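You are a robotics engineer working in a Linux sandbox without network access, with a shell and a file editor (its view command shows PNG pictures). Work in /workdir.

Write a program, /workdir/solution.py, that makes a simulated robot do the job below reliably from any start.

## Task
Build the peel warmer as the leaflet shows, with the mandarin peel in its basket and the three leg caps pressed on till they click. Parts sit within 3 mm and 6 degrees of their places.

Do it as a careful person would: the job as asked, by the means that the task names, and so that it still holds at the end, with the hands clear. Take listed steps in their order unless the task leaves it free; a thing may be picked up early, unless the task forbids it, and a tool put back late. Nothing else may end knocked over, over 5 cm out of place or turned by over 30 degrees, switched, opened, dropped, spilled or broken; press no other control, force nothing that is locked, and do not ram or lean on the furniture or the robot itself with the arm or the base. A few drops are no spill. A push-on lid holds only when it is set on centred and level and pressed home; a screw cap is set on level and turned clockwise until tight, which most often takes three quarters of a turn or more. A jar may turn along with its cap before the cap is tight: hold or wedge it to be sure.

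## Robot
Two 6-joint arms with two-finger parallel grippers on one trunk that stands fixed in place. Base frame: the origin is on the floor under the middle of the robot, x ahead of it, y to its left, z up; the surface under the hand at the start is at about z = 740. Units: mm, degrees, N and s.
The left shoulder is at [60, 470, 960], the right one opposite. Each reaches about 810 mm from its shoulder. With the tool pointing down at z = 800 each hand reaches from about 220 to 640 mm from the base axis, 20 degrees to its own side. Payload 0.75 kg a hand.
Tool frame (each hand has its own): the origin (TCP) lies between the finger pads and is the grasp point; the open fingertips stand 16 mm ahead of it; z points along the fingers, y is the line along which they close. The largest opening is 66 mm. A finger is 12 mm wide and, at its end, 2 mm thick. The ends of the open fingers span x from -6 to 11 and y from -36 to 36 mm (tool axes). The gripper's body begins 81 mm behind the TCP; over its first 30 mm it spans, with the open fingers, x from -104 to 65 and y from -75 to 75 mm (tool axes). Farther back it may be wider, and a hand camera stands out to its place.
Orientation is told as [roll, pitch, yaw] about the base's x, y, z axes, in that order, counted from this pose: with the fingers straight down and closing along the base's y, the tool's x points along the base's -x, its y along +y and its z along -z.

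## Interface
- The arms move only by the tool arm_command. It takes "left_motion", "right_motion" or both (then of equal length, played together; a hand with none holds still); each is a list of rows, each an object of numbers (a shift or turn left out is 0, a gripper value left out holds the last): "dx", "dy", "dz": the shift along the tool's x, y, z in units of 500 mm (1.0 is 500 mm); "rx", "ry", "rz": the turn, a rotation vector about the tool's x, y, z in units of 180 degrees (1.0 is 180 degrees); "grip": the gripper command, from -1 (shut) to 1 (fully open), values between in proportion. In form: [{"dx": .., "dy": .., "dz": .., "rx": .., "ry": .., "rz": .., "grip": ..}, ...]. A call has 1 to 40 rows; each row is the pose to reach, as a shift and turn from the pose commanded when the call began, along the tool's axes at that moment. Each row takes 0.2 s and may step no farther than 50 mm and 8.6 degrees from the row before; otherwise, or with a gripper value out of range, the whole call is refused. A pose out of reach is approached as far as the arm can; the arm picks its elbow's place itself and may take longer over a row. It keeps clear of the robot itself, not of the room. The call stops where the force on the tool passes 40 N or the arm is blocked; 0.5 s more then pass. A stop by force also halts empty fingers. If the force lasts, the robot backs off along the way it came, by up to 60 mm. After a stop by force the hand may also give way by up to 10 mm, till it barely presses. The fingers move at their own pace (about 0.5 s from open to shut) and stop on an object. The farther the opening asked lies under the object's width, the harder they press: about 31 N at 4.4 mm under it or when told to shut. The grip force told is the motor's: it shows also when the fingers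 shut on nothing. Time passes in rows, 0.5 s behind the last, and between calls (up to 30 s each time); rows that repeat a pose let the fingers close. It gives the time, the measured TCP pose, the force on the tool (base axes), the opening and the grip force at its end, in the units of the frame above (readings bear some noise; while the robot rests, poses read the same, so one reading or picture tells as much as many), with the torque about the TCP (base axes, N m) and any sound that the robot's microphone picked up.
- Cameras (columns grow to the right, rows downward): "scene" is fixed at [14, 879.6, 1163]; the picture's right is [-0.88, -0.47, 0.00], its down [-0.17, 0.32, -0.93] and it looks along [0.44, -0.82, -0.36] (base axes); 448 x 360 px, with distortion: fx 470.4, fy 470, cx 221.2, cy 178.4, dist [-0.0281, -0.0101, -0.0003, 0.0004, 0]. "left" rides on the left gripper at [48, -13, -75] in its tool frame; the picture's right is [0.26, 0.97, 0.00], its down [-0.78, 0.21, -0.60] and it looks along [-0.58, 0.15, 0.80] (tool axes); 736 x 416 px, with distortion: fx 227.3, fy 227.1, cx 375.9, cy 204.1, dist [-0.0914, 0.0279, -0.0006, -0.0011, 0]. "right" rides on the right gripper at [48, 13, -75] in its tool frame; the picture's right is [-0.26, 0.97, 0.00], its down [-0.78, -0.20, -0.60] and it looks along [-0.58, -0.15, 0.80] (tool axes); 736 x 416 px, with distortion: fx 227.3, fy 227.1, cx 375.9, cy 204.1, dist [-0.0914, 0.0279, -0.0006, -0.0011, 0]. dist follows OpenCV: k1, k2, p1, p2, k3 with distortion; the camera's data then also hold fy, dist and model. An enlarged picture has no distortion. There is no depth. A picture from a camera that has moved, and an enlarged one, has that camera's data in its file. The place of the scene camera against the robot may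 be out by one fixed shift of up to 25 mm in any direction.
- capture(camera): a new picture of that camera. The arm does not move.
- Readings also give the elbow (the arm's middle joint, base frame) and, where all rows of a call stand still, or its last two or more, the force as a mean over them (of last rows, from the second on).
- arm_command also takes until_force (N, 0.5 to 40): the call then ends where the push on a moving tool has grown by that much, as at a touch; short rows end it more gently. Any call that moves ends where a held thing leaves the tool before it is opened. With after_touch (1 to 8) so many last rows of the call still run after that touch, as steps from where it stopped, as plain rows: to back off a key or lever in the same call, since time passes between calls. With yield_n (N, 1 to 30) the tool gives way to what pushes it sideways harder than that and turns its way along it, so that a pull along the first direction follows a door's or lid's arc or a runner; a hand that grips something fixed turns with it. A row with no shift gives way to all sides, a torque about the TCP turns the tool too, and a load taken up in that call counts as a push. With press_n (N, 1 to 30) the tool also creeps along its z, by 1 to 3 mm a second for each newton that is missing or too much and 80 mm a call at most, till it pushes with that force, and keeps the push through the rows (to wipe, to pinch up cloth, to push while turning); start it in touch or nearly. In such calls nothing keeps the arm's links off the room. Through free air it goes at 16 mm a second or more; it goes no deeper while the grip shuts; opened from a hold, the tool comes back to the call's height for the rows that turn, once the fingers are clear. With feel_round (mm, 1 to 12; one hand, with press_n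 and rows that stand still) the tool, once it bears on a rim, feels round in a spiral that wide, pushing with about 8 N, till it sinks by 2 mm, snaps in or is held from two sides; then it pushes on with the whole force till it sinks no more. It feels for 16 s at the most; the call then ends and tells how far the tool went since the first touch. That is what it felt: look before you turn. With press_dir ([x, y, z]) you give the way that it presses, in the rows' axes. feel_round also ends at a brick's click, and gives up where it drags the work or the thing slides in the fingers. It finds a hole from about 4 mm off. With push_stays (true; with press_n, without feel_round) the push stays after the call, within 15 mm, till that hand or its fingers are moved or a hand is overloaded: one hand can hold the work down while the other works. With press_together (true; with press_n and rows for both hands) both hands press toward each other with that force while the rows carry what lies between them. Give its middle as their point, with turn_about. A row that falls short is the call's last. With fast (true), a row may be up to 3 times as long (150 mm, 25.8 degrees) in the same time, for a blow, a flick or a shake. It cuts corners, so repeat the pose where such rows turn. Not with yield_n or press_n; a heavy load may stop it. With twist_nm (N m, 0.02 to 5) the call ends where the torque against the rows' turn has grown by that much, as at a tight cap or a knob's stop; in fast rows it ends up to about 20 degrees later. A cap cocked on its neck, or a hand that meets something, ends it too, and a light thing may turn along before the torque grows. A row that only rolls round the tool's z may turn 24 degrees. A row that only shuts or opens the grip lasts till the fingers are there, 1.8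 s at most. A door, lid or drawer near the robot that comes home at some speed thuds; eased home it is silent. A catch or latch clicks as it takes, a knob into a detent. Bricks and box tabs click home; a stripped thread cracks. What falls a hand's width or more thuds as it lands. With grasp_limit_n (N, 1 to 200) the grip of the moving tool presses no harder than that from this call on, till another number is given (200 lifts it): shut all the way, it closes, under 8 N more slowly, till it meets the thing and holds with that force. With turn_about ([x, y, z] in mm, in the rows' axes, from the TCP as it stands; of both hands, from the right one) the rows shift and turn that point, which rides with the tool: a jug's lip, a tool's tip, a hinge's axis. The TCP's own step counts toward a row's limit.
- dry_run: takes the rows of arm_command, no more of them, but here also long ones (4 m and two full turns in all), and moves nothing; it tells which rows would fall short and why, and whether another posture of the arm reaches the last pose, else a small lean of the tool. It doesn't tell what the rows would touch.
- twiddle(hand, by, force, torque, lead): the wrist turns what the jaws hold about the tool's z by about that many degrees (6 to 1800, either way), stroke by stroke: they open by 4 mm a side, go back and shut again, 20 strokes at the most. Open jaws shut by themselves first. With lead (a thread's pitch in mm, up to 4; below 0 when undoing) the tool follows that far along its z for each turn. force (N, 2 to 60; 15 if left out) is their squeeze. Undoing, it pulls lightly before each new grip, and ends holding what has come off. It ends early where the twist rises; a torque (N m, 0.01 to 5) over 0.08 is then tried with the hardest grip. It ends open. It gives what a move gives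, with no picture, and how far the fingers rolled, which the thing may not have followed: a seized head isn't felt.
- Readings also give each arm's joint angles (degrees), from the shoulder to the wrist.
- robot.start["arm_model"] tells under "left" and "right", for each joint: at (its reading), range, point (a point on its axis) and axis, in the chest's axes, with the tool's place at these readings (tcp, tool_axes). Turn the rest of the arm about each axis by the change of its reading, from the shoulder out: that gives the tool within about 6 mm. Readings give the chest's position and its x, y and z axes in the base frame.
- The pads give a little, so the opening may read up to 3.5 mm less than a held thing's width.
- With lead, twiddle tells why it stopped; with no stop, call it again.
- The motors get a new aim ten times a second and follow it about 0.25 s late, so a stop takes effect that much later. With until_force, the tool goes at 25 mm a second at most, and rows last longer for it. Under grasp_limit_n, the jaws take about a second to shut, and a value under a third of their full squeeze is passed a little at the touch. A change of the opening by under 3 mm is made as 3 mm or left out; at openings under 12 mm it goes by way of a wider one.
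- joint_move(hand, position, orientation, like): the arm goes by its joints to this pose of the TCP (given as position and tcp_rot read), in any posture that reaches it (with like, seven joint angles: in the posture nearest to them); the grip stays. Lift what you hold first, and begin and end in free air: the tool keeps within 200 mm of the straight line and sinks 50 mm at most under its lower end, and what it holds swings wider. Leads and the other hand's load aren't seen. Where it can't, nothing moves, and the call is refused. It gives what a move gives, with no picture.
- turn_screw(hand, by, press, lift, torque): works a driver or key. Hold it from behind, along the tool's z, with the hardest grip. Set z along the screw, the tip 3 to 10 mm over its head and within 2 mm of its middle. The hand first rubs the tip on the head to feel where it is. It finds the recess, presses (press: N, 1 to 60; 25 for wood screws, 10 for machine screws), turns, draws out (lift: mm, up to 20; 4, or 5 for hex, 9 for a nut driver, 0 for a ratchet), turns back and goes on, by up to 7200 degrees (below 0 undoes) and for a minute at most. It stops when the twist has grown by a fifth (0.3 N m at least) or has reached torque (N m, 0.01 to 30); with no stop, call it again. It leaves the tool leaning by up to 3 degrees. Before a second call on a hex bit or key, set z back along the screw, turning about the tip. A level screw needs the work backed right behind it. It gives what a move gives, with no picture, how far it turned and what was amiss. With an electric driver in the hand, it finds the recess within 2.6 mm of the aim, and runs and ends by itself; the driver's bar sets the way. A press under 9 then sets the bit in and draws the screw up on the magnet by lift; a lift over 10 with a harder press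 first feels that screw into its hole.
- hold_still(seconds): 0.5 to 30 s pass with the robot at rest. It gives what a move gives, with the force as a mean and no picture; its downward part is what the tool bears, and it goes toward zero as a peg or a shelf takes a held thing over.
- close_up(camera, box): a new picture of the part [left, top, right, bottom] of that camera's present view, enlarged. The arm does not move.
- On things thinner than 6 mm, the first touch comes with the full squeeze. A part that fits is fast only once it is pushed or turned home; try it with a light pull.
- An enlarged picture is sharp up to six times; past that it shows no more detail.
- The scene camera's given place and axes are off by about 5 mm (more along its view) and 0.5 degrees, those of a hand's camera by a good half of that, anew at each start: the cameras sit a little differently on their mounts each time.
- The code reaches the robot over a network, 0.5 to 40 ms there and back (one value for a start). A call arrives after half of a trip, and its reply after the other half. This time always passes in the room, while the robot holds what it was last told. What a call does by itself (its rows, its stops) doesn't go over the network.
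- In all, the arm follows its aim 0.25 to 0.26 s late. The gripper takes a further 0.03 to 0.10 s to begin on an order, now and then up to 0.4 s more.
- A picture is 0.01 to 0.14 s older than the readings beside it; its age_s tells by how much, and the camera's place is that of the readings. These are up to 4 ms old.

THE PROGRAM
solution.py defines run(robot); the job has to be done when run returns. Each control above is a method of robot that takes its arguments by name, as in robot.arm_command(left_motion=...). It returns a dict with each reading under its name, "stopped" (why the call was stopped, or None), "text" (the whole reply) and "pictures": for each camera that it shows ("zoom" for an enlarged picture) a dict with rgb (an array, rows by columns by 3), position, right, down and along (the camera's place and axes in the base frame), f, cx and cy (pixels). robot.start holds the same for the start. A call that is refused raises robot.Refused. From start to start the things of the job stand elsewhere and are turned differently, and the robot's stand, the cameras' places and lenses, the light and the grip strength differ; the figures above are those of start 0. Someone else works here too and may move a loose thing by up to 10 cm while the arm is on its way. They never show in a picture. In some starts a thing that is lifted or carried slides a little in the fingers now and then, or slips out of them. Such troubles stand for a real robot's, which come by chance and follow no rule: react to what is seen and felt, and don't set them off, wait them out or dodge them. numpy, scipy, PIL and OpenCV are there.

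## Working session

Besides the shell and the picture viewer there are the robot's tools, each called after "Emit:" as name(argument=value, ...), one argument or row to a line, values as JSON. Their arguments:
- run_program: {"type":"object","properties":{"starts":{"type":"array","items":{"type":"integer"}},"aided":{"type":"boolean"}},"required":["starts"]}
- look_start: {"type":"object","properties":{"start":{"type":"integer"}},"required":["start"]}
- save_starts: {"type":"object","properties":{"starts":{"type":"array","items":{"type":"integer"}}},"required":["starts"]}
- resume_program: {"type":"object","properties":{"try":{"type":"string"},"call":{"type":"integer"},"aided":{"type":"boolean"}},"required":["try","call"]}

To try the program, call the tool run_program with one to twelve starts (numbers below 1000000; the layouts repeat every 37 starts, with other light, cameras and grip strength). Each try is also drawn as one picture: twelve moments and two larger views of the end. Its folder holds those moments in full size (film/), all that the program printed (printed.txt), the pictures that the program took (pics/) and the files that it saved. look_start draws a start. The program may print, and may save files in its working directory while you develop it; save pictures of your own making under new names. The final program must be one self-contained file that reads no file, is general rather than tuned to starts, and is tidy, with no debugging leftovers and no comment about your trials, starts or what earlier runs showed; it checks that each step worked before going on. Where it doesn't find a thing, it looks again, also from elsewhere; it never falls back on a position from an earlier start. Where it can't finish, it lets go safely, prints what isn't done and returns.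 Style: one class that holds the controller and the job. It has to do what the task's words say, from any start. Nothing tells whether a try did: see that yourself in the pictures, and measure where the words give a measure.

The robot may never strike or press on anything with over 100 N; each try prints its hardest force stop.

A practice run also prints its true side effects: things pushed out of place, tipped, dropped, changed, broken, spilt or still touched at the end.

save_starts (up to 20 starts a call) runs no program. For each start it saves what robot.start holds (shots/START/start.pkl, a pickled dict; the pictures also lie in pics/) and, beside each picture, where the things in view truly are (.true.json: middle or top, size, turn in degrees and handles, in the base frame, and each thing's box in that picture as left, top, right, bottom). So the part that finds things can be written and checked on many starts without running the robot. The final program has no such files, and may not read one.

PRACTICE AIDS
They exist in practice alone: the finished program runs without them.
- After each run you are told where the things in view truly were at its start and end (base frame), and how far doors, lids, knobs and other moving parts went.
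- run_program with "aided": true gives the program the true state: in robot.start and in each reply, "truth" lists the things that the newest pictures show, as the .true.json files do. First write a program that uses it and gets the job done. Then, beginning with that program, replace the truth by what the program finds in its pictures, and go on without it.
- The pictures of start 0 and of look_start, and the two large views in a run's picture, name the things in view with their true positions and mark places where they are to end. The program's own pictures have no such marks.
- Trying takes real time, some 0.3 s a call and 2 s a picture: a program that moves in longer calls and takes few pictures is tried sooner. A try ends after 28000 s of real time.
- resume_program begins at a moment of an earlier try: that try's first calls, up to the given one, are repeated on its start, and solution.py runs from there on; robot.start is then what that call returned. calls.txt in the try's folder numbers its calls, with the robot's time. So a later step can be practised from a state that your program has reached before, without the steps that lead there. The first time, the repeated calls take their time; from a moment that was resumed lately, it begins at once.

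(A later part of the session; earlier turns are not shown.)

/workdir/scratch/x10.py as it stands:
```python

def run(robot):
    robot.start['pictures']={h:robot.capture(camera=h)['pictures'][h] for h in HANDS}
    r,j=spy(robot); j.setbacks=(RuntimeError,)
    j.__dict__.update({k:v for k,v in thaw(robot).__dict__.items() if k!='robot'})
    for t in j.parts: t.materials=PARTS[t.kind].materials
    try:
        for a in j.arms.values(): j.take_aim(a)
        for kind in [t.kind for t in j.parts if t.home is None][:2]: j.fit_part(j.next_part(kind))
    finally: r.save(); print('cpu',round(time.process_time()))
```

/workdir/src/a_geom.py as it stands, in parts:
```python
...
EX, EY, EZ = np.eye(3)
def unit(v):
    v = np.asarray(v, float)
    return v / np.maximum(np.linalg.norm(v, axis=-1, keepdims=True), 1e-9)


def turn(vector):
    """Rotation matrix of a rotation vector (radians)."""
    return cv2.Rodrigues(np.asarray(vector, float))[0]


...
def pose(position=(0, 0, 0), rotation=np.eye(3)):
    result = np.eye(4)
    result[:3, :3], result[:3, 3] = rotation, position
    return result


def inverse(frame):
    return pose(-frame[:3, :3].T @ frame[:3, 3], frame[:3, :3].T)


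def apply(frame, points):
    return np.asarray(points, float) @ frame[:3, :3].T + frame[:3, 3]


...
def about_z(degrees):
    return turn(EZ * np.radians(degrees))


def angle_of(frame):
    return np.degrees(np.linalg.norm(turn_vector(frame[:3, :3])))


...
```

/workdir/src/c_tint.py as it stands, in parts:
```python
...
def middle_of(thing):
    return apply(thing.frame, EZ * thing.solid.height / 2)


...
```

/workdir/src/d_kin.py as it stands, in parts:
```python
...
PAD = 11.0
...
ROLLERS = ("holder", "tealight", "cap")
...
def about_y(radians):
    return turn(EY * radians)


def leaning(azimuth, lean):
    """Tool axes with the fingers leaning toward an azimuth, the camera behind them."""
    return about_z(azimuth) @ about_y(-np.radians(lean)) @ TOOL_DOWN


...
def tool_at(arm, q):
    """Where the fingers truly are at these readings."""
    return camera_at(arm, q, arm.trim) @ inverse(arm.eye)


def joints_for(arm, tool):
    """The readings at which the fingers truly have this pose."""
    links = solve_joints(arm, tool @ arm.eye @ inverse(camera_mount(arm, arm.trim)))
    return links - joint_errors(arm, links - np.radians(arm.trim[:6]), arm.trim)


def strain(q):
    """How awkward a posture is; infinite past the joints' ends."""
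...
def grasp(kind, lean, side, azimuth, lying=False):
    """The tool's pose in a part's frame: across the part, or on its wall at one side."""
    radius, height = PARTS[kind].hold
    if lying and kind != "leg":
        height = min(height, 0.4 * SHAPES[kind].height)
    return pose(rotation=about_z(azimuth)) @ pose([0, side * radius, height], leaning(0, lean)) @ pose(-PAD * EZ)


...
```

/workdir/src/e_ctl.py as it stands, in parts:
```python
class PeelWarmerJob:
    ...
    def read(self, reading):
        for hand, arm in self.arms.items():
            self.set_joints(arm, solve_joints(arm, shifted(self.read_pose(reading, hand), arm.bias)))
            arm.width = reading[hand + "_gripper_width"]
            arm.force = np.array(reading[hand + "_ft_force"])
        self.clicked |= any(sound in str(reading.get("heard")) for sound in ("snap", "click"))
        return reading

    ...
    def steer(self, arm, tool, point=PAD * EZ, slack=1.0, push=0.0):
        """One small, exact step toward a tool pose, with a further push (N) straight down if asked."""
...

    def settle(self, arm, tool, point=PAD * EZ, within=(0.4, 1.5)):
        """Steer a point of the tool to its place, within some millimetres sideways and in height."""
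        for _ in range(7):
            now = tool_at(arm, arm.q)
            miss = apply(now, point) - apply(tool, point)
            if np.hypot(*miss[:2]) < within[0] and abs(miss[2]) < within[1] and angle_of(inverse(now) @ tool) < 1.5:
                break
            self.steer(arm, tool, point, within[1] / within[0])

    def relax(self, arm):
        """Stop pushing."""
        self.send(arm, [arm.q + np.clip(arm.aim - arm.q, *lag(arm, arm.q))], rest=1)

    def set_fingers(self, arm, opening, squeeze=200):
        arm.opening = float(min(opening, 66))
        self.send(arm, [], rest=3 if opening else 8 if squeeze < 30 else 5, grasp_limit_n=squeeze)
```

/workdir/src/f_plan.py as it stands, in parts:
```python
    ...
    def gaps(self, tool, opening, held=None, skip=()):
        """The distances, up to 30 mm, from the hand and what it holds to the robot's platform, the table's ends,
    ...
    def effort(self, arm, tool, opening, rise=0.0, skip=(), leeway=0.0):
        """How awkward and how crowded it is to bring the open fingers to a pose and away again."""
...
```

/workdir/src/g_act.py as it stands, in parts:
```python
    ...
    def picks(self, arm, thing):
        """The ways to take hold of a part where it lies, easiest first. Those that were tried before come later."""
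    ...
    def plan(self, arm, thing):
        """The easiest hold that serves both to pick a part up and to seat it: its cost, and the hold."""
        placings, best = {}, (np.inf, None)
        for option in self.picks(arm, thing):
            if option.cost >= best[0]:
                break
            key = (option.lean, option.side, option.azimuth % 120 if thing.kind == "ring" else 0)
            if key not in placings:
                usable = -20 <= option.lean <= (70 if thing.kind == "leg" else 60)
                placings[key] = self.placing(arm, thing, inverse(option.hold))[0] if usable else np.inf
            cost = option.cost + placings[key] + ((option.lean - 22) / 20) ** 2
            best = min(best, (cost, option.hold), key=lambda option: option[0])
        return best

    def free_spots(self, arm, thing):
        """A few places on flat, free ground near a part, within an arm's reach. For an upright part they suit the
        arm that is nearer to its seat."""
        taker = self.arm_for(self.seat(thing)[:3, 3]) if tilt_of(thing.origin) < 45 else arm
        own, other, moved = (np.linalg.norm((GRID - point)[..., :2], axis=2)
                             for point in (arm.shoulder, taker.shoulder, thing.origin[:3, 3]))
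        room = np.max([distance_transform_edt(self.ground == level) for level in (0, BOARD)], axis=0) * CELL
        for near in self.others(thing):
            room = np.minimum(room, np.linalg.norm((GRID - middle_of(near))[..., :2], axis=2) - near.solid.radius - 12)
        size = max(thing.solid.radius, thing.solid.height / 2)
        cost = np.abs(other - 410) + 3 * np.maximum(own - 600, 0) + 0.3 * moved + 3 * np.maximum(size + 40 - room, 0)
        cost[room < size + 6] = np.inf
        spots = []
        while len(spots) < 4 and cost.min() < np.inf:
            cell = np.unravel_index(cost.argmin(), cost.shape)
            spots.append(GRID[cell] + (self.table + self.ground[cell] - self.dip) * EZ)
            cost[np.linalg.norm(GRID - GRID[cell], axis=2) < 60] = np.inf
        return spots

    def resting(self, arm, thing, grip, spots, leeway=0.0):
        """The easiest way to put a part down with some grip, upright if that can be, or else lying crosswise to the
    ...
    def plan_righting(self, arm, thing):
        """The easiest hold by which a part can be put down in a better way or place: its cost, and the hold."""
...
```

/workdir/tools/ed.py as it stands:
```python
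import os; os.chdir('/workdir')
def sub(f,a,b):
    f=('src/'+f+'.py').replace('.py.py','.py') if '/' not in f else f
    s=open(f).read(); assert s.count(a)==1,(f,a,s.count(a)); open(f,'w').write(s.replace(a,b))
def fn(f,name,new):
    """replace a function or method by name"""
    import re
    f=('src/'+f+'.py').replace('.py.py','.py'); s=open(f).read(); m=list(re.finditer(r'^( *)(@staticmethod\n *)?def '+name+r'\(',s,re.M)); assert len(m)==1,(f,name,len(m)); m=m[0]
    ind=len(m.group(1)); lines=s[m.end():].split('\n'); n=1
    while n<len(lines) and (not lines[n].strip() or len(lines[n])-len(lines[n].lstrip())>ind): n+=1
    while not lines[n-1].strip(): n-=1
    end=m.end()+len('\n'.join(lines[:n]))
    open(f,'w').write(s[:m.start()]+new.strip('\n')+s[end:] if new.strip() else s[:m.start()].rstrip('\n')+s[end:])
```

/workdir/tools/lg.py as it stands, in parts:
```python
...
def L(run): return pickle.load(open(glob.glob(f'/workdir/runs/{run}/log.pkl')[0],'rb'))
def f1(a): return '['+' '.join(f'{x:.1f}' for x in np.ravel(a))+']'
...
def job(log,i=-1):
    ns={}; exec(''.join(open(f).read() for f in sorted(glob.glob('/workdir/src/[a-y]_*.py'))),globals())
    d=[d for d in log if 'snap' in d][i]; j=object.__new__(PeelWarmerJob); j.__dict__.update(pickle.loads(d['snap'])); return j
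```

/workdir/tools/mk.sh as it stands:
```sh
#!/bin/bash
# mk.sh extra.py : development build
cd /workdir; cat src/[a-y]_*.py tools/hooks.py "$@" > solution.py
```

```bash
cd /workdir && cat > scratch/e1.py <<'E'
exec(open('/workdir/tools/ed.py').read())
sub('g_act','(70 if thing.kind == "leg" else 60)','(85 if thing.kind == "leg" else 60)')
fn('e_ctl','settle','''
    def settle(self, arm, tool, point=PAD * EZ, within=(0.4, 1.5)):
        """Steer a point of the tool to its place, within some millimetres sideways and in height. Stop pushing if
        it has come down on something."""
        behind = 0.0
        for _ in range(7):
            now = tool_at(arm, arm.q)
            miss = apply(now, point) - apply(tool, point)
            if np.hypot(*miss[:2]) < within[0] and abs(miss[2]) < within[1] and angle_of(inverse(now) @ tool) < 1.5:
                break
            above = self.steer(arm, tool, point, within[1] / within[0])[2]
            behind = behind + above if above > max(1, miss[2] - 0.5) else 0.0
            if behind > 6:
                return self.relax(arm)
''')
sub('g_act','''        cost = np.abs(other - 410) + 3 * np.maximum(own - 600, 0) + 0.3 * moved + 3 * np.maximum(size + 40 - room, 0)
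''','''        cost = np.abs(other - 410) + 3 * np.maximum(own - 600, 0) + 0.5 * moved
        cost += 3 * np.maximum(max(thing.solid.radius + 40, size + 15) - room, 0)
''')
E
python3 scratch/e1.py && cat > scratch/q1.py <<'E'
exec(open('/workdir/tools/lg.py').read())
log=L('036_start36')
j=job(L('033_start36'),1)
leg=j.parts[4]
leg.frame=log[24]['rec'][2][0].copy(); leg.origin=leg.frame
j.dip=3.5
for h,arm in j.arms.items():
    c,hold=j.plan(arm,leg); print(h,c,hold is not None and f1((leg.frame@hold)[:3,2]))
    print([f1(s) for s in j.free_spots(arm,leg)])
# all orientations at some places
for p in ((300,-40),(330,60),(380,150),(560,150),(400,-180)):
  s=''
  for a in range(0,360,30):
    R=about_z(a)@about_y(np.pi/2)
    leg.frame=pose(np.array([*p,j.table-j.dip+7.5])-R[:,2]*60,R); leg.origin=leg.frame; leg.tried=[]
    c=min(j.plan(arm,leg)[0] for arm in j.arms.values()); s+=f' {c:.0f}'
  print(p,s)
E
python3 scratch/q1.py
```

```text
left 14.156546237601493 [0.2 -0.2 -1.0]
['[328.0 52.0 734.1]', '[366.0 232.0 742.1]', '[468.0 514.0 734.1]', '[456.0 574.0 734.1]']
right 12.259209534681052 [0.2 -0.2 -1.0]
['[470.0 -484.0 734.1]', '[464.0 -544.0 734.1]', '[410.0 -486.0 734.1]', '[448.0 -602.0 734.1]']
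(300, -40)  17 12 9 11 inf inf inf inf inf 11 11 11
(330, 60)  13 10 10 10 inf inf inf inf 11 10 11 15
(380, 150)  inf inf inf inf inf inf inf inf inf inf inf inf
(560, 150)  inf inf inf inf inf inf inf inf inf inf inf inf
(400, -180)  inf inf inf inf inf inf inf inf inf inf inf inf
```

```bash
cd /workdir && cat > scratch/q1.py <<'E'
exec(open('/workdir/tools/lg.py').read())
j=job(L('033_start36'),1)
leg=j.parts[4]
j.dip=3.5
for p in ((300,-40),(330,60)):
  for a in range(120,250,30):
    R=about_z(a)@about_y(np.pi/2)
    leg.frame=pose(np.array([*p,j.table-j.dip+7.5])-R[:,2]*60,R); leg.origin=leg.frame; leg.tried=[]
    c,hold,arm=min(((*j.plan_righting(arm,leg),arm) for arm in j.arms.values()),key=lambda o:o[0])
    if hold is None: print(p,a,'none'); continue
    c2,fr=j.resting(arm,leg,inverse(hold),j.free_spots(arm,leg))
    t0=f1((leg.frame@hold)[:3,2]); leg.frame=fr
    print(p,a,arm.hand,round(c),t0,f1(middle_of(leg)),f1(fr[:3,2]),[round(min(999,j.plan(arm,leg)[0])) for arm in j.arms.values()])
E
python3 scratch/q1.py; tools/mk.sh scratch/thaw36.py scratch/x10.py
```

```text
(300, -40) 120 right 36 [0.0 0.0 -1.0] [464.0 -544.0 741.6] [-0.5 -0.9 0.0] [999, 999]
(300, -40) 150 right 36 [0.0 0.0 -1.0] [464.0 -544.0 741.6] [-0.5 -0.9 0.0] [999, 999]
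(300, -40) 180 right 36 [0.0 0.0 -1.0] [464.0 -544.0 741.6] [-0.5 -0.9 0.0] [999, 999]
(300, -40) 210 right 36 [-0.0 0.0 -1.0] [464.0 -544.0 741.6] [-0.5 -0.9 0.0] [999, 999]
(300, -40) 240 right 36 [-0.0 0.0 -1.0] [464.0 -544.0 741.6] [-0.5 -0.9 0.0] [999, 999]
(330, 60) 120 left 36 [0.0 0.0 -1.0] [468.0 514.0 741.6] [-0.5 0.9 0.0] [10, 999]
(330, 60) 150 left 36 [0.0 0.0 -1.0] [468.0 514.0 741.6] [-0.5 0.9 0.0] [10, 999]
(330, 60) 180 left 36 [0.0 0.0 -1.0] [468.0 514.0 741.6] [-0.5 0.9 0.0] [10, 999]
(330, 60) 210 right 36 [0.1 0.0 -1.0] [464.0 -544.0 741.6] [-0.2 1.0 0.0] [999, 9]
(330, 60) 240 right 36 [0.0 0.1 -1.0] [464.0 -544.0 741.6] [-0.2 1.0 0.0] [999, 9]
```

Emit:
resume_program(
  try="033_start36",
  call=553,
)

```text
start 36: the program ran to its end; ended at 777 s after 129 calls; force stops 0; side effects: none; picture: runs/037_start36/film.png
truly, at the start (base frame, mm): peel warmer base middle [484.0, 16.0, 755.0], turned -89.0 degrees; tealight holder middle [308.0, 146.0, 754.0], turned -131.0 degrees; tealight middle [434.0, 205.0, 756.0], turned -1.0 degrees; glass chimney middle [343.0, 262.0, 774.0], turned 120.0 degrees; brass leg middle [419.0, 161.0, 807.0], turned -89.0 degrees; brass leg middle [484.0, 163.0, 807.0], turned -89.0 degrees; brass leg middle [549.0, 164.0, 807.0], turned -89.0 degrees; pot ring middle [490.0, 323.0, 759.0], turned -89.0 degrees; copper pot middle [510.0, -158.0, 776.0], turned -90.0 degrees; steeping basket middle [598.0, -289.0, 769.0], turned -129.0 degrees; mandarin peel middle [430.0, -106.0, 758.0], turned 0.0 degrees; copper lid middle [412.0, -264.0, 764.0], turned 87.0 degrees; leg cap middle [330.0, -394.0, 757.0], turned 117.0 degrees; leg cap middle [347.0, -339.0, 757.0], turned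 169.0 degrees; leg cap middle [293.0, -124.0, 757.0], turned 90.0 degrees; peel warmer parts board middle [435.0, -250.0, 744.0], turned -90.0 degrees
truly, at the end (base frame, mm): peel warmer base middle [484.0, 16.0, 755.0], turned -89.0 degrees; tealight holder middle [484.0, 15.0, 758.0], turned 158.0 degrees; tealight middle [485.0, 15.0, 767.0], turned 25.0 degrees; glass chimney middle [484.0, 15.0, 778.0], turned 26.0 degrees; brass leg middle [546.0, 16.0, 812.0], turned 165.0 degrees; brass leg middle [452.0, 69.0, 811.0], turned 94.0 degrees; brass leg middle [453.0, -38.0, 812.0], turned -159.0 degrees; pot ring middle [480.0, 7.0, 856.0], turned 151.0 degrees; copper pot middle [510.0, -158.0, 776.0], turned -90.0 degrees; steeping basket middle [598.0, -289.0, 769.0], turned -129.0 degrees; mandarin peel middle [430.0, -106.0, 758.0], turned 0.0 degrees; copper lid middle [412.0, -264.0, 764.0], turned 87.0 degrees; leg cap middle [330.0, -394.0, 757.0], turned 117.0 degrees; leg cap middle [347.0, -339.0, 757.0], turned 169.0 degrees; leg cap middle [293.0, -124.0, 757.0], turned 90.0 degrees; peel warmer leaflet middle [700.0, 15.0, 873.0], turned -90.0 degrees
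cpu 17
```

```bash
cd /workdir && cat > scratch/q1.py <<'E'
exec(open('/workdir/tools/lg.py').read())
j=job(L('033_start36'),1)
leg=j.parts[4]
j.dip=3.5
for a in (240,120,60,300):
  R=about_z(a)@about_y(np.pi/2)
  leg.frame=pose(np.array([464,-544,741.6])-R[:,2]*59.5,R); leg.origin=leg.frame; leg.tried=[]
  arm=j.arms['right']
  print(a,[(o.lean,o.azimuth,round(o.cost,1)) for o in j.picks(arm,leg) if o.lean>0], j.plan(arm,leg)[0])
  for az in (0,180):
      for lean in (60,70,80,90):
        hold=grasp('leg',lean,0,az,True); tool=leg.frame@hold
        if tool[2,2]<-.4: print(az,lean,f1(tool[:3,2]),round(strain(joints_for(arm,tool)),1),f1(np.degrees(joints_for(arm,tool))),f1(j.gaps(tool,29)))
E
python3 scratch/q1.py
```

```text
240 [(90, 0, np.float64(3.0)), (95, 0, np.float64(3.2)), (100, 0, np.float64(3.5)), (105, 0, np.float64(4.0)), (110, 0, np.float64(4.6)), (115, 0, np.float64(5.2)), (120, 0, np.float64(5.9)), (125, 0, np.float64(6.6)), (130, 0, np.float64(7.0)), (135, 0, np.float64(7.3)), (140, 0, np.float64(7.3))] inf
0 60 [0.3 0.4 -0.9] 0.3 [-29.7 45.6 100.5 48.7 45.4 52.5] [30.0 -34.3 0.7 30.0 7.0]
0 70 [0.2 0.3 -0.9] 0.2 [-24.8 43.2 100.3 35.1 40.5 68.4] [30.0 -21.7 1.1 30.0 7.2]
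0 80 [0.1 0.2 -1.0] 0.0 [-19.6 42.2 99.2 18.3 39.0 87.1] [30.0 -5.2 1.7 30.0 7.2]
0 90 [0.0 0.0 -1.0] 0.0 [-14.5 42.7 97.1 1.8 41.4 105.4] [30.0 14.6 2.5 30.0 7.4]
120 [(90, 0, np.float64(2.8)), (85, 0, np.float64(3.1)), (95, 0, np.float64(3.4)), (80, 0, np.float64(3.5)), (75, 0, np.float64(4.0)), (100, 0, np.float64(4.0)), (70, 0, np.float64(4.5)), (105, 0, np.float64(4.7)), (65, 0, np.float64(5.2)), (110, 0, np.float64(5.4)), (60, 0, np.float64(5.8)), (115, 0, np.float64(6.1)), (55, 0, np.float64(6.5)), (50, 0, np.float64(7.3))] 9.68642817461901
0 60 [0.2 -0.4 -0.9] 0.5 [6.6 41.3 110.7 -62.7 33.3 -55.9] [30.0 30.0 0.7 30.0 7.0 27.1]
0 70 [0.2 -0.3 -0.9] 0.2 [1.7 39.9 107.7 -39.4 30.4 -82.5] [30.0 30.0 1.1 30.0 7.2]
0 80 [0.1 -0.2 -1.0] 0.0 [-3.2 40.2 103.6 -15.9 33.5 -108.5] [30.0 30.0 1.7 30.0 7.2]
0 90 [-0.0 -0.0 -1.0] 0.1 [-7.6 42.0 98.5 0.6 41.0 -126.8] [30.0 30.0 2.5 30.0 7.4]
60 [(90, 0, np.float64(2.8)), (85, 0, np.float64(3.1)), (95, 0, np.float64(3.1)), (80, 0, np.float64(3.5)), (100, 0, np.float64(3.5)), (75, 0, np.float64(3.9)), (105, 0, np.float64(3.9)), (70, 0, np.float64(4.4)), (110, 0, np.float64(4.5)), (65, 0, np.float64(4.9)), (115, 0, np.float64(5.0)), (60, 0, np.float64(5.4)), (55, 0, np.float64(5.8)), (50, 0, np.float64(6.2))] 8.53373290184567
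0 60 [-0.3 -0.4 -0.9] 0.1 [4.4 56.3 76.6 -25.1 69.7 -40.5] [30.0 30.0 0.7 30.0 7.0]
0 70 [-0.2 -0.3 -0.9] 0.0 [1.0 51.6 82.3 -18.9 60.5 -46.2] [30.0 30.0 1.1 30.0 7.2]
0 80 [-0.1 -0.2 -1.0] 0.0 [-3.0 47.9 87.2 -10.5 52.0 -54.7] [30.0 30.0 1.7 30.0 7.2]
0 90 [-0.0 -0.0 -1.0] 0.0 [-7.4 45.4 91.5 1.0 45.1 -66.9] [30.0 30.0 2.5 30.0 7.4]
300 [(90, 0, np.float64(3.0)), (95, 0, np.float64(3.2)), (100, 0, np.float64(3.5)), (105, 0, np.float64(3.9)), (110, 0, np.float64(4.5)), (115, 0, np.float64(5.1)), (120, 0, np.float64(5.8)), (125, 0, np.float64(6.5)), (130, 0, np.float64(7.3)), (135, 0, np.float64(8.2)), (140, 0, np.float64(8.8))] inf
0 60 [-0.3 0.4 -0.9] 0.1 [-22.5 61.1 66.3 20.1 79.5 29.5] [30.0 -34.3 0.7 30.0 7.0]
0 70 [-0.2 0.3 -0.9] 0.0 [-20.1 55.1 75.0 15.9 67.8 32.3] [30.0 -21.7 1.1 30.0 7.2]
0 80 [-0.1 0.2 -1.0] 0.0 [-17.2 50.0 82.9 10.3 56.3 37.3] [30.0 -5.2 1.7 30.0 7.2]
0 90 [-0.0 0.0 -1.0] 0.0 [-13.8 46.0 90.1 2.0 45.4 45.9] [30.0 14.6 2.5 30.0 7.4]
```

```bash
cd /workdir && cat > scratch/e1.py <<'E'
exec(open('/workdir/tools/ed.py').read())
fn('g_act','resting','''
    def resting(self, arm, thing, grip, spots, leeway=0.0):
        """The easiest way to put a part down with some grip, upright if that can be, or else lying so that a
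        leaning hand can take it next and stand it up: its cost and the part's pose."""
        across, best = unit(grip[1, :3] * [1, 1, 0]), (np.inf, None)
        tips = (90, -90) if thing.kind == "leg" else (0, 90, -90) if thing.kind in ROLLERS else (0,)
        for tip, spin in product(tips, range(0, 360, 20)):
            rotation = about_z(spin) @ turn(across * np.radians(tip))
            body, axis = (thing.solid.hull - EZ * thing.solid.height / 2) @ rotation.T, rotation[:, 2]
            for rank, spot in enumerate(spots):
                frame = pose(spot - EZ * body[:, 2].min() - axis * thing.solid.height / 2, rotation)
                tool = frame @ inverse(grip)
                if tool[2, 2] < -0.55:
                    cost = self.effort(arm, tool, thing.width + 7, 30, [thing], leeway) + 0.3 * rank
                    if tip and cost + 30 < best[0]:
                        onward = leaning(np.degrees(np.arctan2(-axis[1], -axis[0])), 30)
                        onward = pose(apply(tool, PAD * EZ) + 3 * EZ, onward) @ pose(-PAD * EZ)
                        cost += min(self.effort(arm, onward, thing.width + 7, 30, [thing]), 15)
                    best = min(best, (cost + 30 * bool(tip), frame), key=lambda option: option[0])
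        return best
''')
E
python3 scratch/e1.py; cat > scratch/q1.py <<'E'
exec(open('/workdir/tools/lg.py').read())
j=job(L('033_start36'),1)
leg=j.parts[4]
j.dip=3.5
import time
for p in ((300,-40),(330,60)):
  for a in range(120,250,60):
    t=time.time()
    R=about_z(a)@about_y(np.pi/2)
    leg.frame=pose(np.array([*p,j.table-j.dip+7.5])-R[:,2]*60,R); leg.origin=leg.frame; leg.tried=[]
    c,hold,arm=min(((*j.plan_righting(arm,leg),arm) for arm in j.arms.values()),key=lambda o:o[0])
    if hold is None: print(p,a,'none'); continue
    c2,fr=j.resting(arm,leg,inverse(hold),j.free_spots(arm,leg))
    t0=f1((leg.frame@hold)[:3,2]); leg.frame=fr
    print(p,a,arm.hand,round(c),t0,f1(middle_of(leg)),f1(fr[:3,2]),[round(min(999,j.plan(arm,leg)[0])) for arm in j.arms.values()],round(time.time()-t))
E
python3 scratch/q1.py
```

```text
(300, -40) 120 right 37 [0.0 0.0 -1.0] [470.0 -484.0 741.6] [-0.2 1.0 0.0] [999, 9] 12
(300, -40) 180 right 37 [0.0 0.0 -1.0] [470.0 -484.0 741.6] [-0.2 1.0 0.0] [999, 9] 13
(300, -40) 240 right 38 [-0.0 0.0 -1.0] [470.0 -484.0 741.6] [-0.2 1.0 0.0] [999, 9] 14
(330, 60) 120 left 37 [0.0 0.0 -1.0] [328.0 52.0 741.6] [0.5 0.9 0.0] [10, 999] 13
(330, 60) 180 left 37 [0.0 0.0 -1.0] [366.0 232.0 749.6] [-0.8 -0.6 0.0] [11, 999] 13
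(330, 60) 240 left 37 [0.0 0.0 -1.0] [366.0 232.0 749.6] [-0.8 -0.6 0.0] [11, 999] 18
```

```bash
cd /workdir && cat src/b_vis.py src/c_tint.py src/h_run.py
```

```text
WIDE_BLUR = (8, 5, 3, 2, 1.3, 1.0)


def shape(*lathes, clear=False):
    """A solid made of lathes: each is a list of axis places and a closed, anticlockwise
    (radius, height) outline. A third number in a corner weighs its edge in pictures."""
    faces, corners = [], []
    for places, outline in lathes:
        points = np.array([p[:2] for p in outline], float)
        ahead = np.roll(points, -1, axis=0)
        normal = unit((ahead - points)[:, ::-1] * [1, -1])
        for place in places:
            for k, corner in enumerate(outline):
                if points[k, 0] > 0 or ahead[k, 0] > 0:
                    faces.append([*place, *points[k], *ahead[k], *normal[k]])
                if points[k, 0] > 0:
                    weight = corner[2] if len(corner) > 2 else 0.0
                    corners.append([*place, *points[k], *normal[k - 1], *normal[k], weight])
    faces = np.array(faces)
    radius = (np.hypot(faces[:, 0], faces[:, 1]) + faces[:, 2]).max()
    hull = [(x + r * np.cos(a), y + r * np.sin(a), z) for x, y, r, z, *_ in corners for a in np.arange(0, 6.2, 0.39)]
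    return Record(faces=faces, corners=np.array(corners), hull=np.array(hull), skin=skin(faces), wire=None,
                  members=(), clear=clear, radius=radius, height=faces[:, 3].max())


def compound(members):
    """A solid made of other solids, each with its pose."""
    return Record(members=members, radius=members[0][0].radius, height=max(at[2, 3] + solid.height for solid, at in members))


def skin(faces, count=40):
    """Points spread evenly over the top and the sides of a solid."""
    ox, oy, r0, z0, r1, z1 = faces[faces[:, 7] > -0.5].T[:6]
    area = np.r_[0, np.cumsum(np.hypot(r1 - r0, z1 - z0) * (r0 + r1))]
    share, k = np.modf(np.interp((np.arange(count) + 0.5) / count * area[-1], area, np.arange(len(area))))
    k, phi = k.astype(int), 2.4 * np.arange(count)
    r = r0[k] + share * (r1 - r0)[k]
    return np.c_[ox[k] + r * np.cos(phi), oy[k] + r * np.sin(phi), z0[k] + share * (z1 - z0)[k]]


def hidden_by_solid(solid, frame, points, eye):
    """Which points a solid hides from the eye: rays against the cones of its faces."""
    local = inverse(frame)
    points, eye = apply(local, points), apply(local, eye)
    length = np.linalg.norm(eye - points, axis=1)[:, None]
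    ray = (eye - points) / length
    passing = np.linalg.norm(np.cross(ray, eye - EZ * solid.height / 2), axis=1) < np.hypot(solid.radius, solid.height / 2)
    points, length, ray = points[passing], length[passing], ray[passing]
    ox, oy, r0, z0, r1, z1 = solid.faces.T[:6]
    dr, dz = r1 - r0, z1 - z0
    x, y, z = points[:, :1] - ox, points[:, 1:2] - oy, points[:, 2:] - z0
    vx, vy, vz = ray[:, :1], ray[:, 1:2], ray[:, 2:]
    edge = r0 * dz + z * dr
    a = (vx * vx + vy * vy) * dz * dz - (vz * dr) ** 2 + 1e-12
    b = (x * vx + y * vy) * dz * dz - edge * vz * dr
    c = (x * x + y * y) * dz * dz - edge * edge
    root = np.sqrt(np.maximum(b * b - a * c, 0))
    hidden = np.zeros(len(points), bool)
    for t in ((-b - root) / a, (-b + root) / a):
        u, w = np.hypot(x + t * vx, y + t * vy) - r0, z + t * vz
        along = (u * dr + w * dz) / (dr * dr + dz * dz)
        on_face = (np.abs(u * dz - w * dr) < 1e-3 * np.hypot(dr, dz)) & (along >= 0) & (along <= 1)
        hidden |= (on_face & (t > 0.8) & (t < length)).any(axis=1)
    passing[passing] = hidden
    return passing


def hidden_by_hull(planes, points, eye):
    """Which points a convex body (rows of n.x + d <= 0) hides from the eye."""
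    start = points @ planes[:, :3].T + planes[:, 3]
    slope = (eye - points) @ planes[:, :3].T + 1e-12
    t = -start / slope
    enter = np.where(slope < 0, t, 0).max(axis=1)
    return np.maximum(enter, 0) < np.minimum(np.where(slope > 0, t, 1).min(axis=1), 1)


def outline(solid, frame, eye, spacing):
    """Points, tangents and weights along the edges that a solid shows to the eye,
    in the solid's frame. Nothing of a clear solid hides its own edges."""
    if solid.wire:
        return solid.wire
    local_eye = apply(inverse(frame), eye)
    points, tangents, weights = [], [], []
    for ox, oy, r, z, ar, az, br, bz, crease in solid.corners:
        phi = np.linspace(0, 2 * np.pi, max(12, int(2 * np.pi * r / spacing)), endpoint=False)
        out = np.c_[np.cos(phi), np.sin(phi), 0 * phi]
        ring = out * r + [ox, oy, z]
        sight = local_eye - ring
        radial = (sight * out).sum(axis=1)
        first, second = ar * radial + az * sight[:, 2] > 0, br * radial + bz * sight[:, 2] > 0
        convex = ar * bz - az * br > 0
        weight = np.where(first != second, float(convex), crease * (first | solid.clear))
        points.append(ring)
        tangents.append(np.c_[-out[:, 1], out[:, 0], 0 * phi])
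        weights.append(weight)
    for ox, oy, r0, z0, r1, z1, nr, nz in solid.faces[solid.faces[:, 6] > 0.05]:
        x, y, z = local_eye - [ox, oy, z0]
        cosine = (r0 - nz * z / nr) / max(np.hypot(x, y), 1e-6)
        count = int(round(np.hypot(r1 - r0, z1 - z0) / spacing))
        if abs(cosine) < 1 and count:
            for phi in np.arctan2(y, x) + np.arccos(cosine) * np.array([-1, 1]):
                out = np.array([np.cos(phi), np.sin(phi), 0])
                step = out * (r1 - r0) + EZ * (z1 - z0)
                points.append(out * r0 + [ox, oy, z0] + (np.arange(count)[:, None] + 0.5) / count * step)
                tangents.append(np.tile(unit(step), (count, 1)))
                weights.append(np.ones(count))
    points, tangents, weights = (np.concatenate(x) for x in (points, tangents, weights))
    keep = weights > 0
    if not solid.clear:
        keep[keep] = ~hidden_by_solid(solid, np.eye(4), points[keep], local_eye)
    return points[keep], tangents[keep], weights[keep]


def project(view, points):
    """Pixels and depths of points in a view."""
    local = (np.asarray(points, float) - view.frame[:3, 3]) @ view.frame[:3, :3]
    depth = np.maximum(local[..., 2:], 1.0)
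    return local[..., :2] / depth * view.f + view.centre, local[..., 2]


def inside(view, pixels, margin=3):
    size = np.array(view.rgb.shape[1::-1])
    return ((pixels > margin) & (pixels < size - 1 - margin)).all(axis=-1)


def visible_edges(view, solid, frame, spacing, others=()):
    """The outline of a solid, less what lies outside the view or behind other things."""
    if solid.members:
        members = [Record(solid=member, at=at, frame=frame @ at) for member, at in solid.members]
        edges = []
        for member in members:
            points, tangents, weights = visible_edges(view, member.solid, member.frame, spacing,
                                                      [*others, *(m for m in members if m is not member)])
            edges.append((apply(member.at, points), tangents @ member.at[:3, :3].T, weights))
        return [np.concatenate(column) for column in zip(*edges)]
    eye = view.frame[:3, 3]
    points, tangents, weights = outline(solid, frame, eye, spacing)
    world = apply(frame, points)
    pixels, depth = project(view, world)
    keep = inside(view, pixels) & (depth > 20)
    for planes in view.fingers:
        keep &= ~hidden_by_hull(planes, world, eye)
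    for other in others:
        if keep.any() and not other.solid.clear:
            keep[keep] = ~hidden_by_solid(other.solid, other.frame, world[keep], eye)
    return points[keep], tangents[keep], weights[keep]


def sample(image, pixels):
    pixels = pixels.astype(np.float32)
    return cv2.remap(image, pixels[..., 0], pixels[..., 1], cv2.INTER_LINEAR, borderMode=cv2.BORDER_REPLICATE)


def edge_normals(view, world, tangents):
    pixels = project(view, world)[0]
    along = unit(project(view, world + 0.1 * tangents)[0] - pixels)
    return pixels, along[:, ::-1] * [1, -1]


def edge_peaks(view, pixels, normals, reach):
    """Offsets and strengths (0 to 1) of the colour steps on each point's normal."""
    offsets = np.arange(-reach - 2, reach + 3.0)
    line = pixels[:, None] + offsets[:, None] * normals[:, None]
    along = (normals[:, ::-1] * [1, -1])[:, None]
    strips = [sample(view.smooth, line + k * along) for k in (-2, -1, 0, 1, 2)]
    profile = np.mean(strips, axis=0)
    step = np.linalg.norm(profile[:, 2:] - profile[:, :-2], axis=2)
    sideways = np.linalg.norm(strips[3] + strips[4] - strips[0] - strips[1], axis=2)[:, 2:-2] / 3
    before, here, after = step[:, :-2], step[:, 1:-1], step[:, 2:]
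    noise = view.noise * (profile[:, 2:-2].mean(axis=2) + 25)
    peak = (here > before) & (here >= after) & (here > 0.5 * noise)
    exact = offsets[2:-2] + 0.5 * (before - after) / np.minimum(before - 2 * here + after, -1e-9) * peak
    return exact, peak * here ** 2 / (here ** 2 + noise ** 2 + 9 * sideways ** 2)


def twist_rows(view, world, origin, normals):
    """How far each point's picture moves along its normal with a twist about the origin."""
    pixels, depth = project(view, world)
    rays = (pixels - view.centre) / view.f
    pull = np.c_[normals, -(normals * rays).sum(axis=1)] @ view.frame[:3, :3].T * (view.f / depth)[:, None]
    return np.c_[pull, np.cross(world - origin, pull)]


def refine(views, solid, frame, slack, others=(), blur=(5, 3, 2, 1.3, 1.0)):
    """Fit a solid's pose to the edges in some views. Slack holds the spread (mm, degrees) that the
    starting pose is trusted to. Gives the pose, the share of edges found and the fit's information."""
    start, prior = frame, np.diag(1 / np.repeat([slack[0], np.radians(slack[1])], 3) ** 2)
    found, information, count = 0.0, prior, 0
    for sigma in blur:
        tracks = []
        for view in views:
            scale = view.f / np.linalg.norm(frame[:3, 3] - view.frame[:3, 3])
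            points, tangents, weights = visible_edges(view, solid, frame, 5 / scale, others)
            if len(points) > 12:
                pixels, normals = edge_normals(view, apply(frame, points), tangents @ frame[:3, :3].T)
                tracks.append((view, points, weights, pixels, normals,
                               *edge_peaks(view, pixels, normals, int(2.5 * sigma + 2))))
        if not tracks:
            return Record(frame=start, found=0.0, information=prior, count=0)
        for _ in range(4):
            information, gradient, hits, count = prior.copy(), prior @ twist_to(frame, start), 0.0, 0.0
            for view, points, weights, pixels, normals, offsets, strength in tracks:
                world = apply(frame, points)
                gaps = offsets - ((project(view, world)[0] - pixels) * normals).sum(axis=1)[:, None]
                match = strength * np.exp(-0.5 * (gaps / sigma) ** 2)
                total = match.sum(axis=1)
                trust = weights * total / (total + 0.25)
                rows = twist_rows(view, world, frame[:3, 3], normals)
                information += rows.T @ (rows * trust[:, None]) / (4 * sigma) ** 2
                gradient += rows.T @ (trust * (match * gaps).sum(axis=1) / (total + 1e-9)) / (4 * sigma) ** 2
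                hits += weights @ match.max(axis=1)
                count += weights.sum()
            frame = nudged(frame, np.linalg.solve(information, gradient))
            found = hits / count
    return Record(frame=frame, found=found, information=information, count=count)


def make_view(picture, frame, fingers=()):
    """A picture without distortion, ready for edge search."""
    rgb = np.ascontiguousarray(picture["rgb"])
    if "dist" in picture:
        lens = np.array([[picture["f"], 0, picture["cx"]], [0, picture["fy"], picture["cy"]], [0, 0, 1]])
        plain = lens.copy()
        plain[1, 1] = picture["f"]
        rgb = cv2.undistort(rgb, lens, np.asarray(picture["dist"]), None, plain)
    smooth = cv2.GaussianBlur(rgb.astype(np.float32), (0, 0), 0.8)
    tone = np.log(smooth + 25)
    grain = np.median(np.linalg.norm(tone[::4, 2::4] - tone[::4, :-2:4], axis=2))
    return Record(rgb=rgb, smooth=smooth, tone=tone, noise=max(0.025, 2.0 * grain), frame=frame, f=picture["f"],
                  centre=np.array([picture["cx"], picture["cy"]]), fingers=fingers)


def zoom_box(picture, camera, point, radius):
    """The part of a camera's wide picture that holds a ball."""
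    centre = apply(inverse(camera), point)
    side = unit(np.cross(centre, EY))
    ring = [centre + radius * turn(unit(centre) * a) @ side for a in np.arange(12) * np.pi / 6]
    lens = np.array([[picture["f"], 0, picture["cx"]], [0, picture["fy"], picture["cy"]], [0, 0, 1]])
    pixels = cv2.projectPoints(np.array(ring), np.zeros(3), np.zeros(3), lens, np.asarray(picture["dist"]))[0][:, 0]
    size = np.array(picture["rgb"].shape[1::-1], float)
    half = size / 2 * np.clip((np.ptp(pixels, axis=0) / size).max(), 1 / 6, 1)
    middle = np.clip((pixels.min(axis=0) + pixels.max(axis=0)) / 2, half, size - half)
    return [int(round(x)) for x in np.r_[middle - half, middle + half]]


def edge_maps(view, shrink, spread):
    """For eight directions, how well an edge with that normal lies near each pixel of a shrunk view."""
    tone = cv2.GaussianBlur(view.tone, (0, 0), 0.4 * shrink) if shrink > 1 else view.tone
    gx, gy = (cv2.Sobel(tone, cv2.CV_32F, *d, scale=0.25 * max(1, 0.6 * shrink)) for d in ((1, 0), (0, 1)))
    size = (tone.shape[1] // shrink, tone.shape[0] // shrink)
    xx, xy, yy = (cv2.resize(m.sum(axis=2)[:size[1] * shrink, :size[0] * shrink], size, interpolation=cv2.INTER_AREA)
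                  for m in (gx * gx, gx * gy, gy * gy))
    power = xx + yy + 1e-9
    maps = []
    for phi in np.arange(8) * np.pi / 8:
        across = (xx * np.cos(phi) ** 2 + 2 * xy * np.cos(phi) * np.sin(phi) + yy * np.sin(phi) ** 2) / power
        match = (across ** 6 * power / (power + (2 * view.noise) ** 2)).astype(np.float32)
        maps.append(cv2.GaussianBlur(match, (0, 0), spread))
    maps = np.array(maps)
    return maps - 0.7 * maps.mean(axis=0)


def search(view, solid, frames, reach, others=(), keep=4):
    """Slide each trial pose across the view by up to reach (mm) and give the best few places."""
    eye = view.frame[:3, 3]
    distance = np.linalg.norm(frames[0][:3, 3] - eye)
    shrink = int(np.clip(round(view.f / distance * solid.radius / 45), 1, 4))
    maps = edge_maps(view, shrink, 1.0)
    cell = shrink * distance / view.f
    half = int(reach / cell) + 1
    padded = np.pad(maps, ((0, 0), (half, half), (half, half)))
    results = []
    for frame in frames:
        points, tangents, weights = visible_edges(view, solid, frame, 3 * cell, others)
        if len(points) < 12:
            continue
        pixels, normals = edge_normals(view, apply(frame, points), tangents @ frame[:3, :3].T)
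        bins = np.round(np.arctan2(normals[:, 1], normals[:, 0]) * 8 / np.pi).astype(int) % 8
        cells = np.minimum(((pixels + 0.5) / shrink).astype(int), np.array(maps.shape[:0:-1]) - 1)
        score = np.zeros((2 * half + 1, 2 * half + 1), np.float32)
        for (u, v), k, weight in zip(cells, bins, weights):
            score += weight * padded[k, v:v + 2 * half + 1, u:u + 2 * half + 1]
        v, u = np.unravel_index(score.argmax(), score.shape)
        middle = apply(frame, EZ * solid.height / 2)
        pixel = project(view, middle)[0] + shrink * np.array([u - half, v - half])
        ray = view.frame[:3, :3] @ np.r_[(pixel - view.centre) / view.f, 1]
        results.append((score.max() / (weights.sum() + 10), shifted(frame, eye + ray * project(view, middle)[1] - middle)))
    return [frame for _, frame in sorted(results, key=lambda r: -r[0])[:keep]]

# Warmth, greenness and lightness against the table's wood (logarithmic): the mean, then the spread.
MATERIALS = {
    "wood": ((-0.02, 0.0, -0.05), (0.12, 0.03, 0.3)),
    "board": ((-1.05, -0.05, -0.25), (0.11, 0.03, 0.35)),
    "teal": ((-1.0, 0.2, -0.1), (0.2, 0.08, 0.35)),
    "white": ((-0.45, -0.03, 0.55), (0.1, 0.03, 0.2)),
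    "grey": ((-0.55, -0.05, 0.0), (0.22, 0.04, 0.25)),
    "black": ((-0.55, -0.05, -0.7), (0.17, 0.035, 0.28)),
    "brass": ((0.2, 0.2, -0.6), (0.6, 0.14, 0.3)),
    "copper": ((0.6, -0.1, -0.25), (0.45, 0.06, 0.45)),
    "orange": ((1.2, 0.2, -0.2), (0.5, 0.22, 0.25)),
    "red": ((0.35, -0.42, -0.45), (0.25, 0.1, 0.25)),
}


def in_the_clear(view, points):
    """The pixels of some points, and which of them lie in the view clear of the shut gripper."""
    pixels, depth = project(view, points)
    ray = (pixels - view.centre) / view.f
    return pixels, inside(view, pixels) & (depth > 50) & (ray[..., 1] < 0.3 * ray[..., 0] ** 2 - 0.27)


def well_seen(camera, points):
    """Which points on the table a hand's camera would show well, with some room round them."""
    local = apply(inverse(camera), points)
    x, y = local[..., :2].T / np.maximum(local[..., 2], 1)
    near = np.linalg.norm(local, axis=-1) < 1.4 * (camera[2, 3] - points[..., 2])
    return near & (np.abs(x) < 1.2) & (y > -0.75) & (y < 0.3 * x ** 2 - 0.36)


def wood_colour(view, table_points):
    pixels, seen = in_the_clear(view, table_points)
    colours = sample(view.smooth, pixels[seen][None, ::7])[0]
    warm = colours[:, 0] > 1.3 * colours[:, 2]
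    return np.median(colours[warm], axis=0) if warm.sum() > 30 else None


def material_maps(view, wood):
    """For each material, how likely each pixel shows it."""
    red, green, blue = cv2.split(np.log(view.smooth / wood.astype(np.float32) + 0.1))
    traits = red - blue, green - (red + blue) / 2, (red + green + blue) / 3
    odds = {name: np.exp(-0.5 * sum(((t - m) / s) ** 2 for t, m, s in zip(traits, mean, spread))) / spread[0] / spread[1]
            for name, (mean, spread) in MATERIALS.items()}
    total = sum(odds.values()) + 1e-3
    return {name: chance / total for name, chance in odds.items()}


def table_mask(floor):
    """The table's part of a picture: the hull round its largest stretches of wood and board."""
    count, labels, stats, _ = cv2.connectedComponentsWithStats(cv2.dilate((floor > 0.6).astype(np.uint8), np.ones((7, 7))))
    mask = np.zeros(floor.shape, np.float32)
    if count > 1:
        cv2.fillConvexPoly(mask, cv2.convexHull(cv2.findNonZero(np.uint8(labels == 1 + stats[1:, 4].argmax()))), 1)
    return mask


def relief_of(ground):
    """The ground's height everywhere: a board's within each board's rectangle, and wherever no bare table is near."""
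    raised = np.uint8(distance_transform_edt(ground != 0) * CELL > 25)
    boards = cv2.morphologyEx(np.uint8(ground == BOARD), cv2.MORPH_OPEN, np.ones((5, 5)))
    for contour in cv2.findContours(boards, cv2.RETR_EXTERNAL, cv2.CHAIN_APPROX_SIMPLE)[0]:
        cv2.fillConvexPoly(raised, np.int32(np.round(cv2.boxPoints(cv2.minAreaRect(contour)))), 1)
    return np.where(np.isnan(ground), BOARD * cv2.dilate(raised, np.ones((3, 3))), ground)


def silhouette(view, thing):
    """The pixels that a thing covers."""
    mask = np.zeros(view.rgb.shape[:2], np.uint8)
    pixels, depth = project(view, apply(thing.frame, thing.solid.hull))
    if depth.min() > 20:
        cv2.fillConvexPoly(mask, cv2.convexHull(np.round(pixels).astype(np.int32)), 1)
    return cv2.dilate(mask, np.ones((5, 5))) > 0


def coverage(view, chances, points):
    """The mean chance over each row of points, and the share of them that is in view."""
    pixels, seen = in_the_clear(view, points)
    return (sample(chances, pixels) * seen).sum(axis=1) / np.maximum(seen.sum(axis=1), 1), seen.mean(axis=1)


def likeness(view, chances, free, solid, rotation, places):
    """How much a solid, with free table round it, seems to have its middle at each place."""
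    body = (solid.skin - EZ * solid.height / 2) @ rotation.T
    share, seen = coverage(view, chances, places[:, None] + body)
    phi = np.arange(16) * np.pi / 8
    around = (np.hypot(body[:, 0], body[:, 1]).max() + 12) * np.c_[np.cos(phi), np.sin(phi), 0 * phi]
    around[:, 2] = body[:, 2].min()
    return share * coverage(view, free, places[:, None] + around)[0] ** 2 * (seen > 0.85)


def rim_likeness(view, solid, places):
    """How much the bright rim of a clear tube seems to stand over each place for its middle."""
    lines = cv2.dilate(cv2.morphologyEx(view.tone.mean(axis=2), cv2.MORPH_TOPHAT, np.ones((7, 7))), np.ones((3, 3)))
    phi = np.arange(24) * np.pi / 12
    tops, circle = places[:, None] + EZ * solid.height / 2, np.c_[np.cos(phi), np.sin(phi), 0 * phi]
    on, within, beyond = (sample(lines, project(view, tops + circle * (solid.radius + d))[0]) for d in (-1.5, -10, 7))
    return np.clip(20 * (on - np.maximum(within, beyond)), -1, 1).mean(axis=1)


def best_places(places, scores, apart):
    """The three best of some places, each with its score, that lie well apart."""
    best = []
    while len(best) < 3 and scores.max(initial=0) > 0:
        best.append((scores.max(), places[scores.argmax()]))
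        scores = scores * (np.linalg.norm(places - best[-1][1], axis=1) > apart)
    return best


def attitudes(kind, fallen=False):
    """The ways in which a part may rest, in groups, each with how far off (degrees) it may be:
    upright, aslant on an edge, on its side, upside down, on a facet of its dome."""
    spins = [about_z(a) for a in (range(0, 120, 12) if kind in ("base", "ring") else [0])]

    def tipped(degrees, count):
        return [turn(about_z(360 * k / count) @ EY * np.radians(degrees)) @ spin
                for k in range(count) for spin in spins]

    if len(spins) > 1:
        return [(spins, 5)] + fallen * [(tipped(12, 5), 8)]
    if kind == "leg":
        return [(spins, 0.5)] + fallen * [(tipped(90, 72), 3)]
    over = [(tipped(90, 18), 4), (tipped(180, 1), 1)] if fallen or kind == "cap" else []
    facets = [(tipped(143, 12) + tipped(117, 15), 5)] if kind == "cap" else []
    return [(spins, 2), (tipped(12, 6) + tipped(25, 8), 6)] + over + facets


def middle_of(thing):
    return apply(thing.frame, EZ * thing.solid.height / 2)


def tilt_of(frame):
    return angle(frame[:3, 2], EZ)


def cap_end_agrees(view, frame):
    """Whether the end of a cap that faces the view is dark if it is the hollow one, and light if it is the top."""
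    solid = SHAPES["cap"]
    facing = unit(view.frame[:3, 3] - frame[:3, 3]) @ frame[:3, 2]
    end = np.array([(0, 0, 0), (2, 0, 0), (-2, 0, 0), (0, 2, 0), (0, -2, 0)]) + EZ * solid.height * (facing > 0)
    end, body = (sample(view.smooth, project(view, apply(frame, p))[0][None])[0, :, 0] for p in (end, solid.skin))
    return abs(facing) < 0.45 or (end.mean() < 0.65 * np.percentile(body, 70)) == (facing < 0)


def recognise(view, kind, middle, reach, others=(), fallen=False, depths=(1,), heights=(0, np.inf)):
    """The best fit of a part that has its middle seen near a point and rests, in any way, between two heights."""
    solid, eye, fits = SHAPES[kind], view.frame[:3, 3], []
    end_for_end = pose(solid.height * EZ, turn(np.pi * EY))
    for rotations, slack in attitudes(kind, fallen):
        trials = [pose(eye + (middle - eye) * depth - rotation[:, 2] * solid.height / 2, rotation)
                  for rotation in rotations for depth in depths]
        for trial in search(view, solid, trials, reach, others, keep=3):
            fits.append(refine([view], solid, trial, (6, slack), others, WIDE_BLUR))
            for _ in range(3 if kind == "leg" and tilt_of(trial) > 45 else 0):
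                fits.append(refine([view], solid, fits[-1].frame @ end_for_end, (6, slack), others, WIDE_BLUR))

    def merit(fit):
        return fit.found * fit.count ** 0.3 * (0.7 if kind == "cap" and not cap_end_agrees(view, fit.frame) else 1)

    resting = [fit for fit in fits if heights[0] < apply(fit.frame, solid.hull)[:, 2].min() < heights[1]]
    return max(resting, key=merit, default=None)


def run(robot):
    PeelWarmerJob(robot).run()
```

```bash
cd /workdir && awk 'length>120{print FILENAME":"FNR": "length}' src/*.py; python3 -m pyflakes --version; python3 -m pycodestyle --version
```

```text
src/b_vis.py:30: 125
src/b_vis.py:49: 123
src/b_vis.py:289: 123
src/c_tint.py:43: 121
src/c_tint.py:51: 123
src/d_grip.py:55: 123
src/e_ctl.py:47: 154
src/f_look.py:68: 121
src/f_look.py:107: 122
src/f_look.py:116: 124
src/f_look.py:271: 121
src/f_look.py:278: 124
src/f_look.py:314: 121
src/f_look.py:318: 128
src/f_plan.py:28: 124
src/f_plan.py:44: 124
src/g_act.py:270: 122
src/g_act.py:291: 121
src/g_act.py:295: 122
python3.13: No module named pyflakes
python3.13: No module named pycodestyle
```

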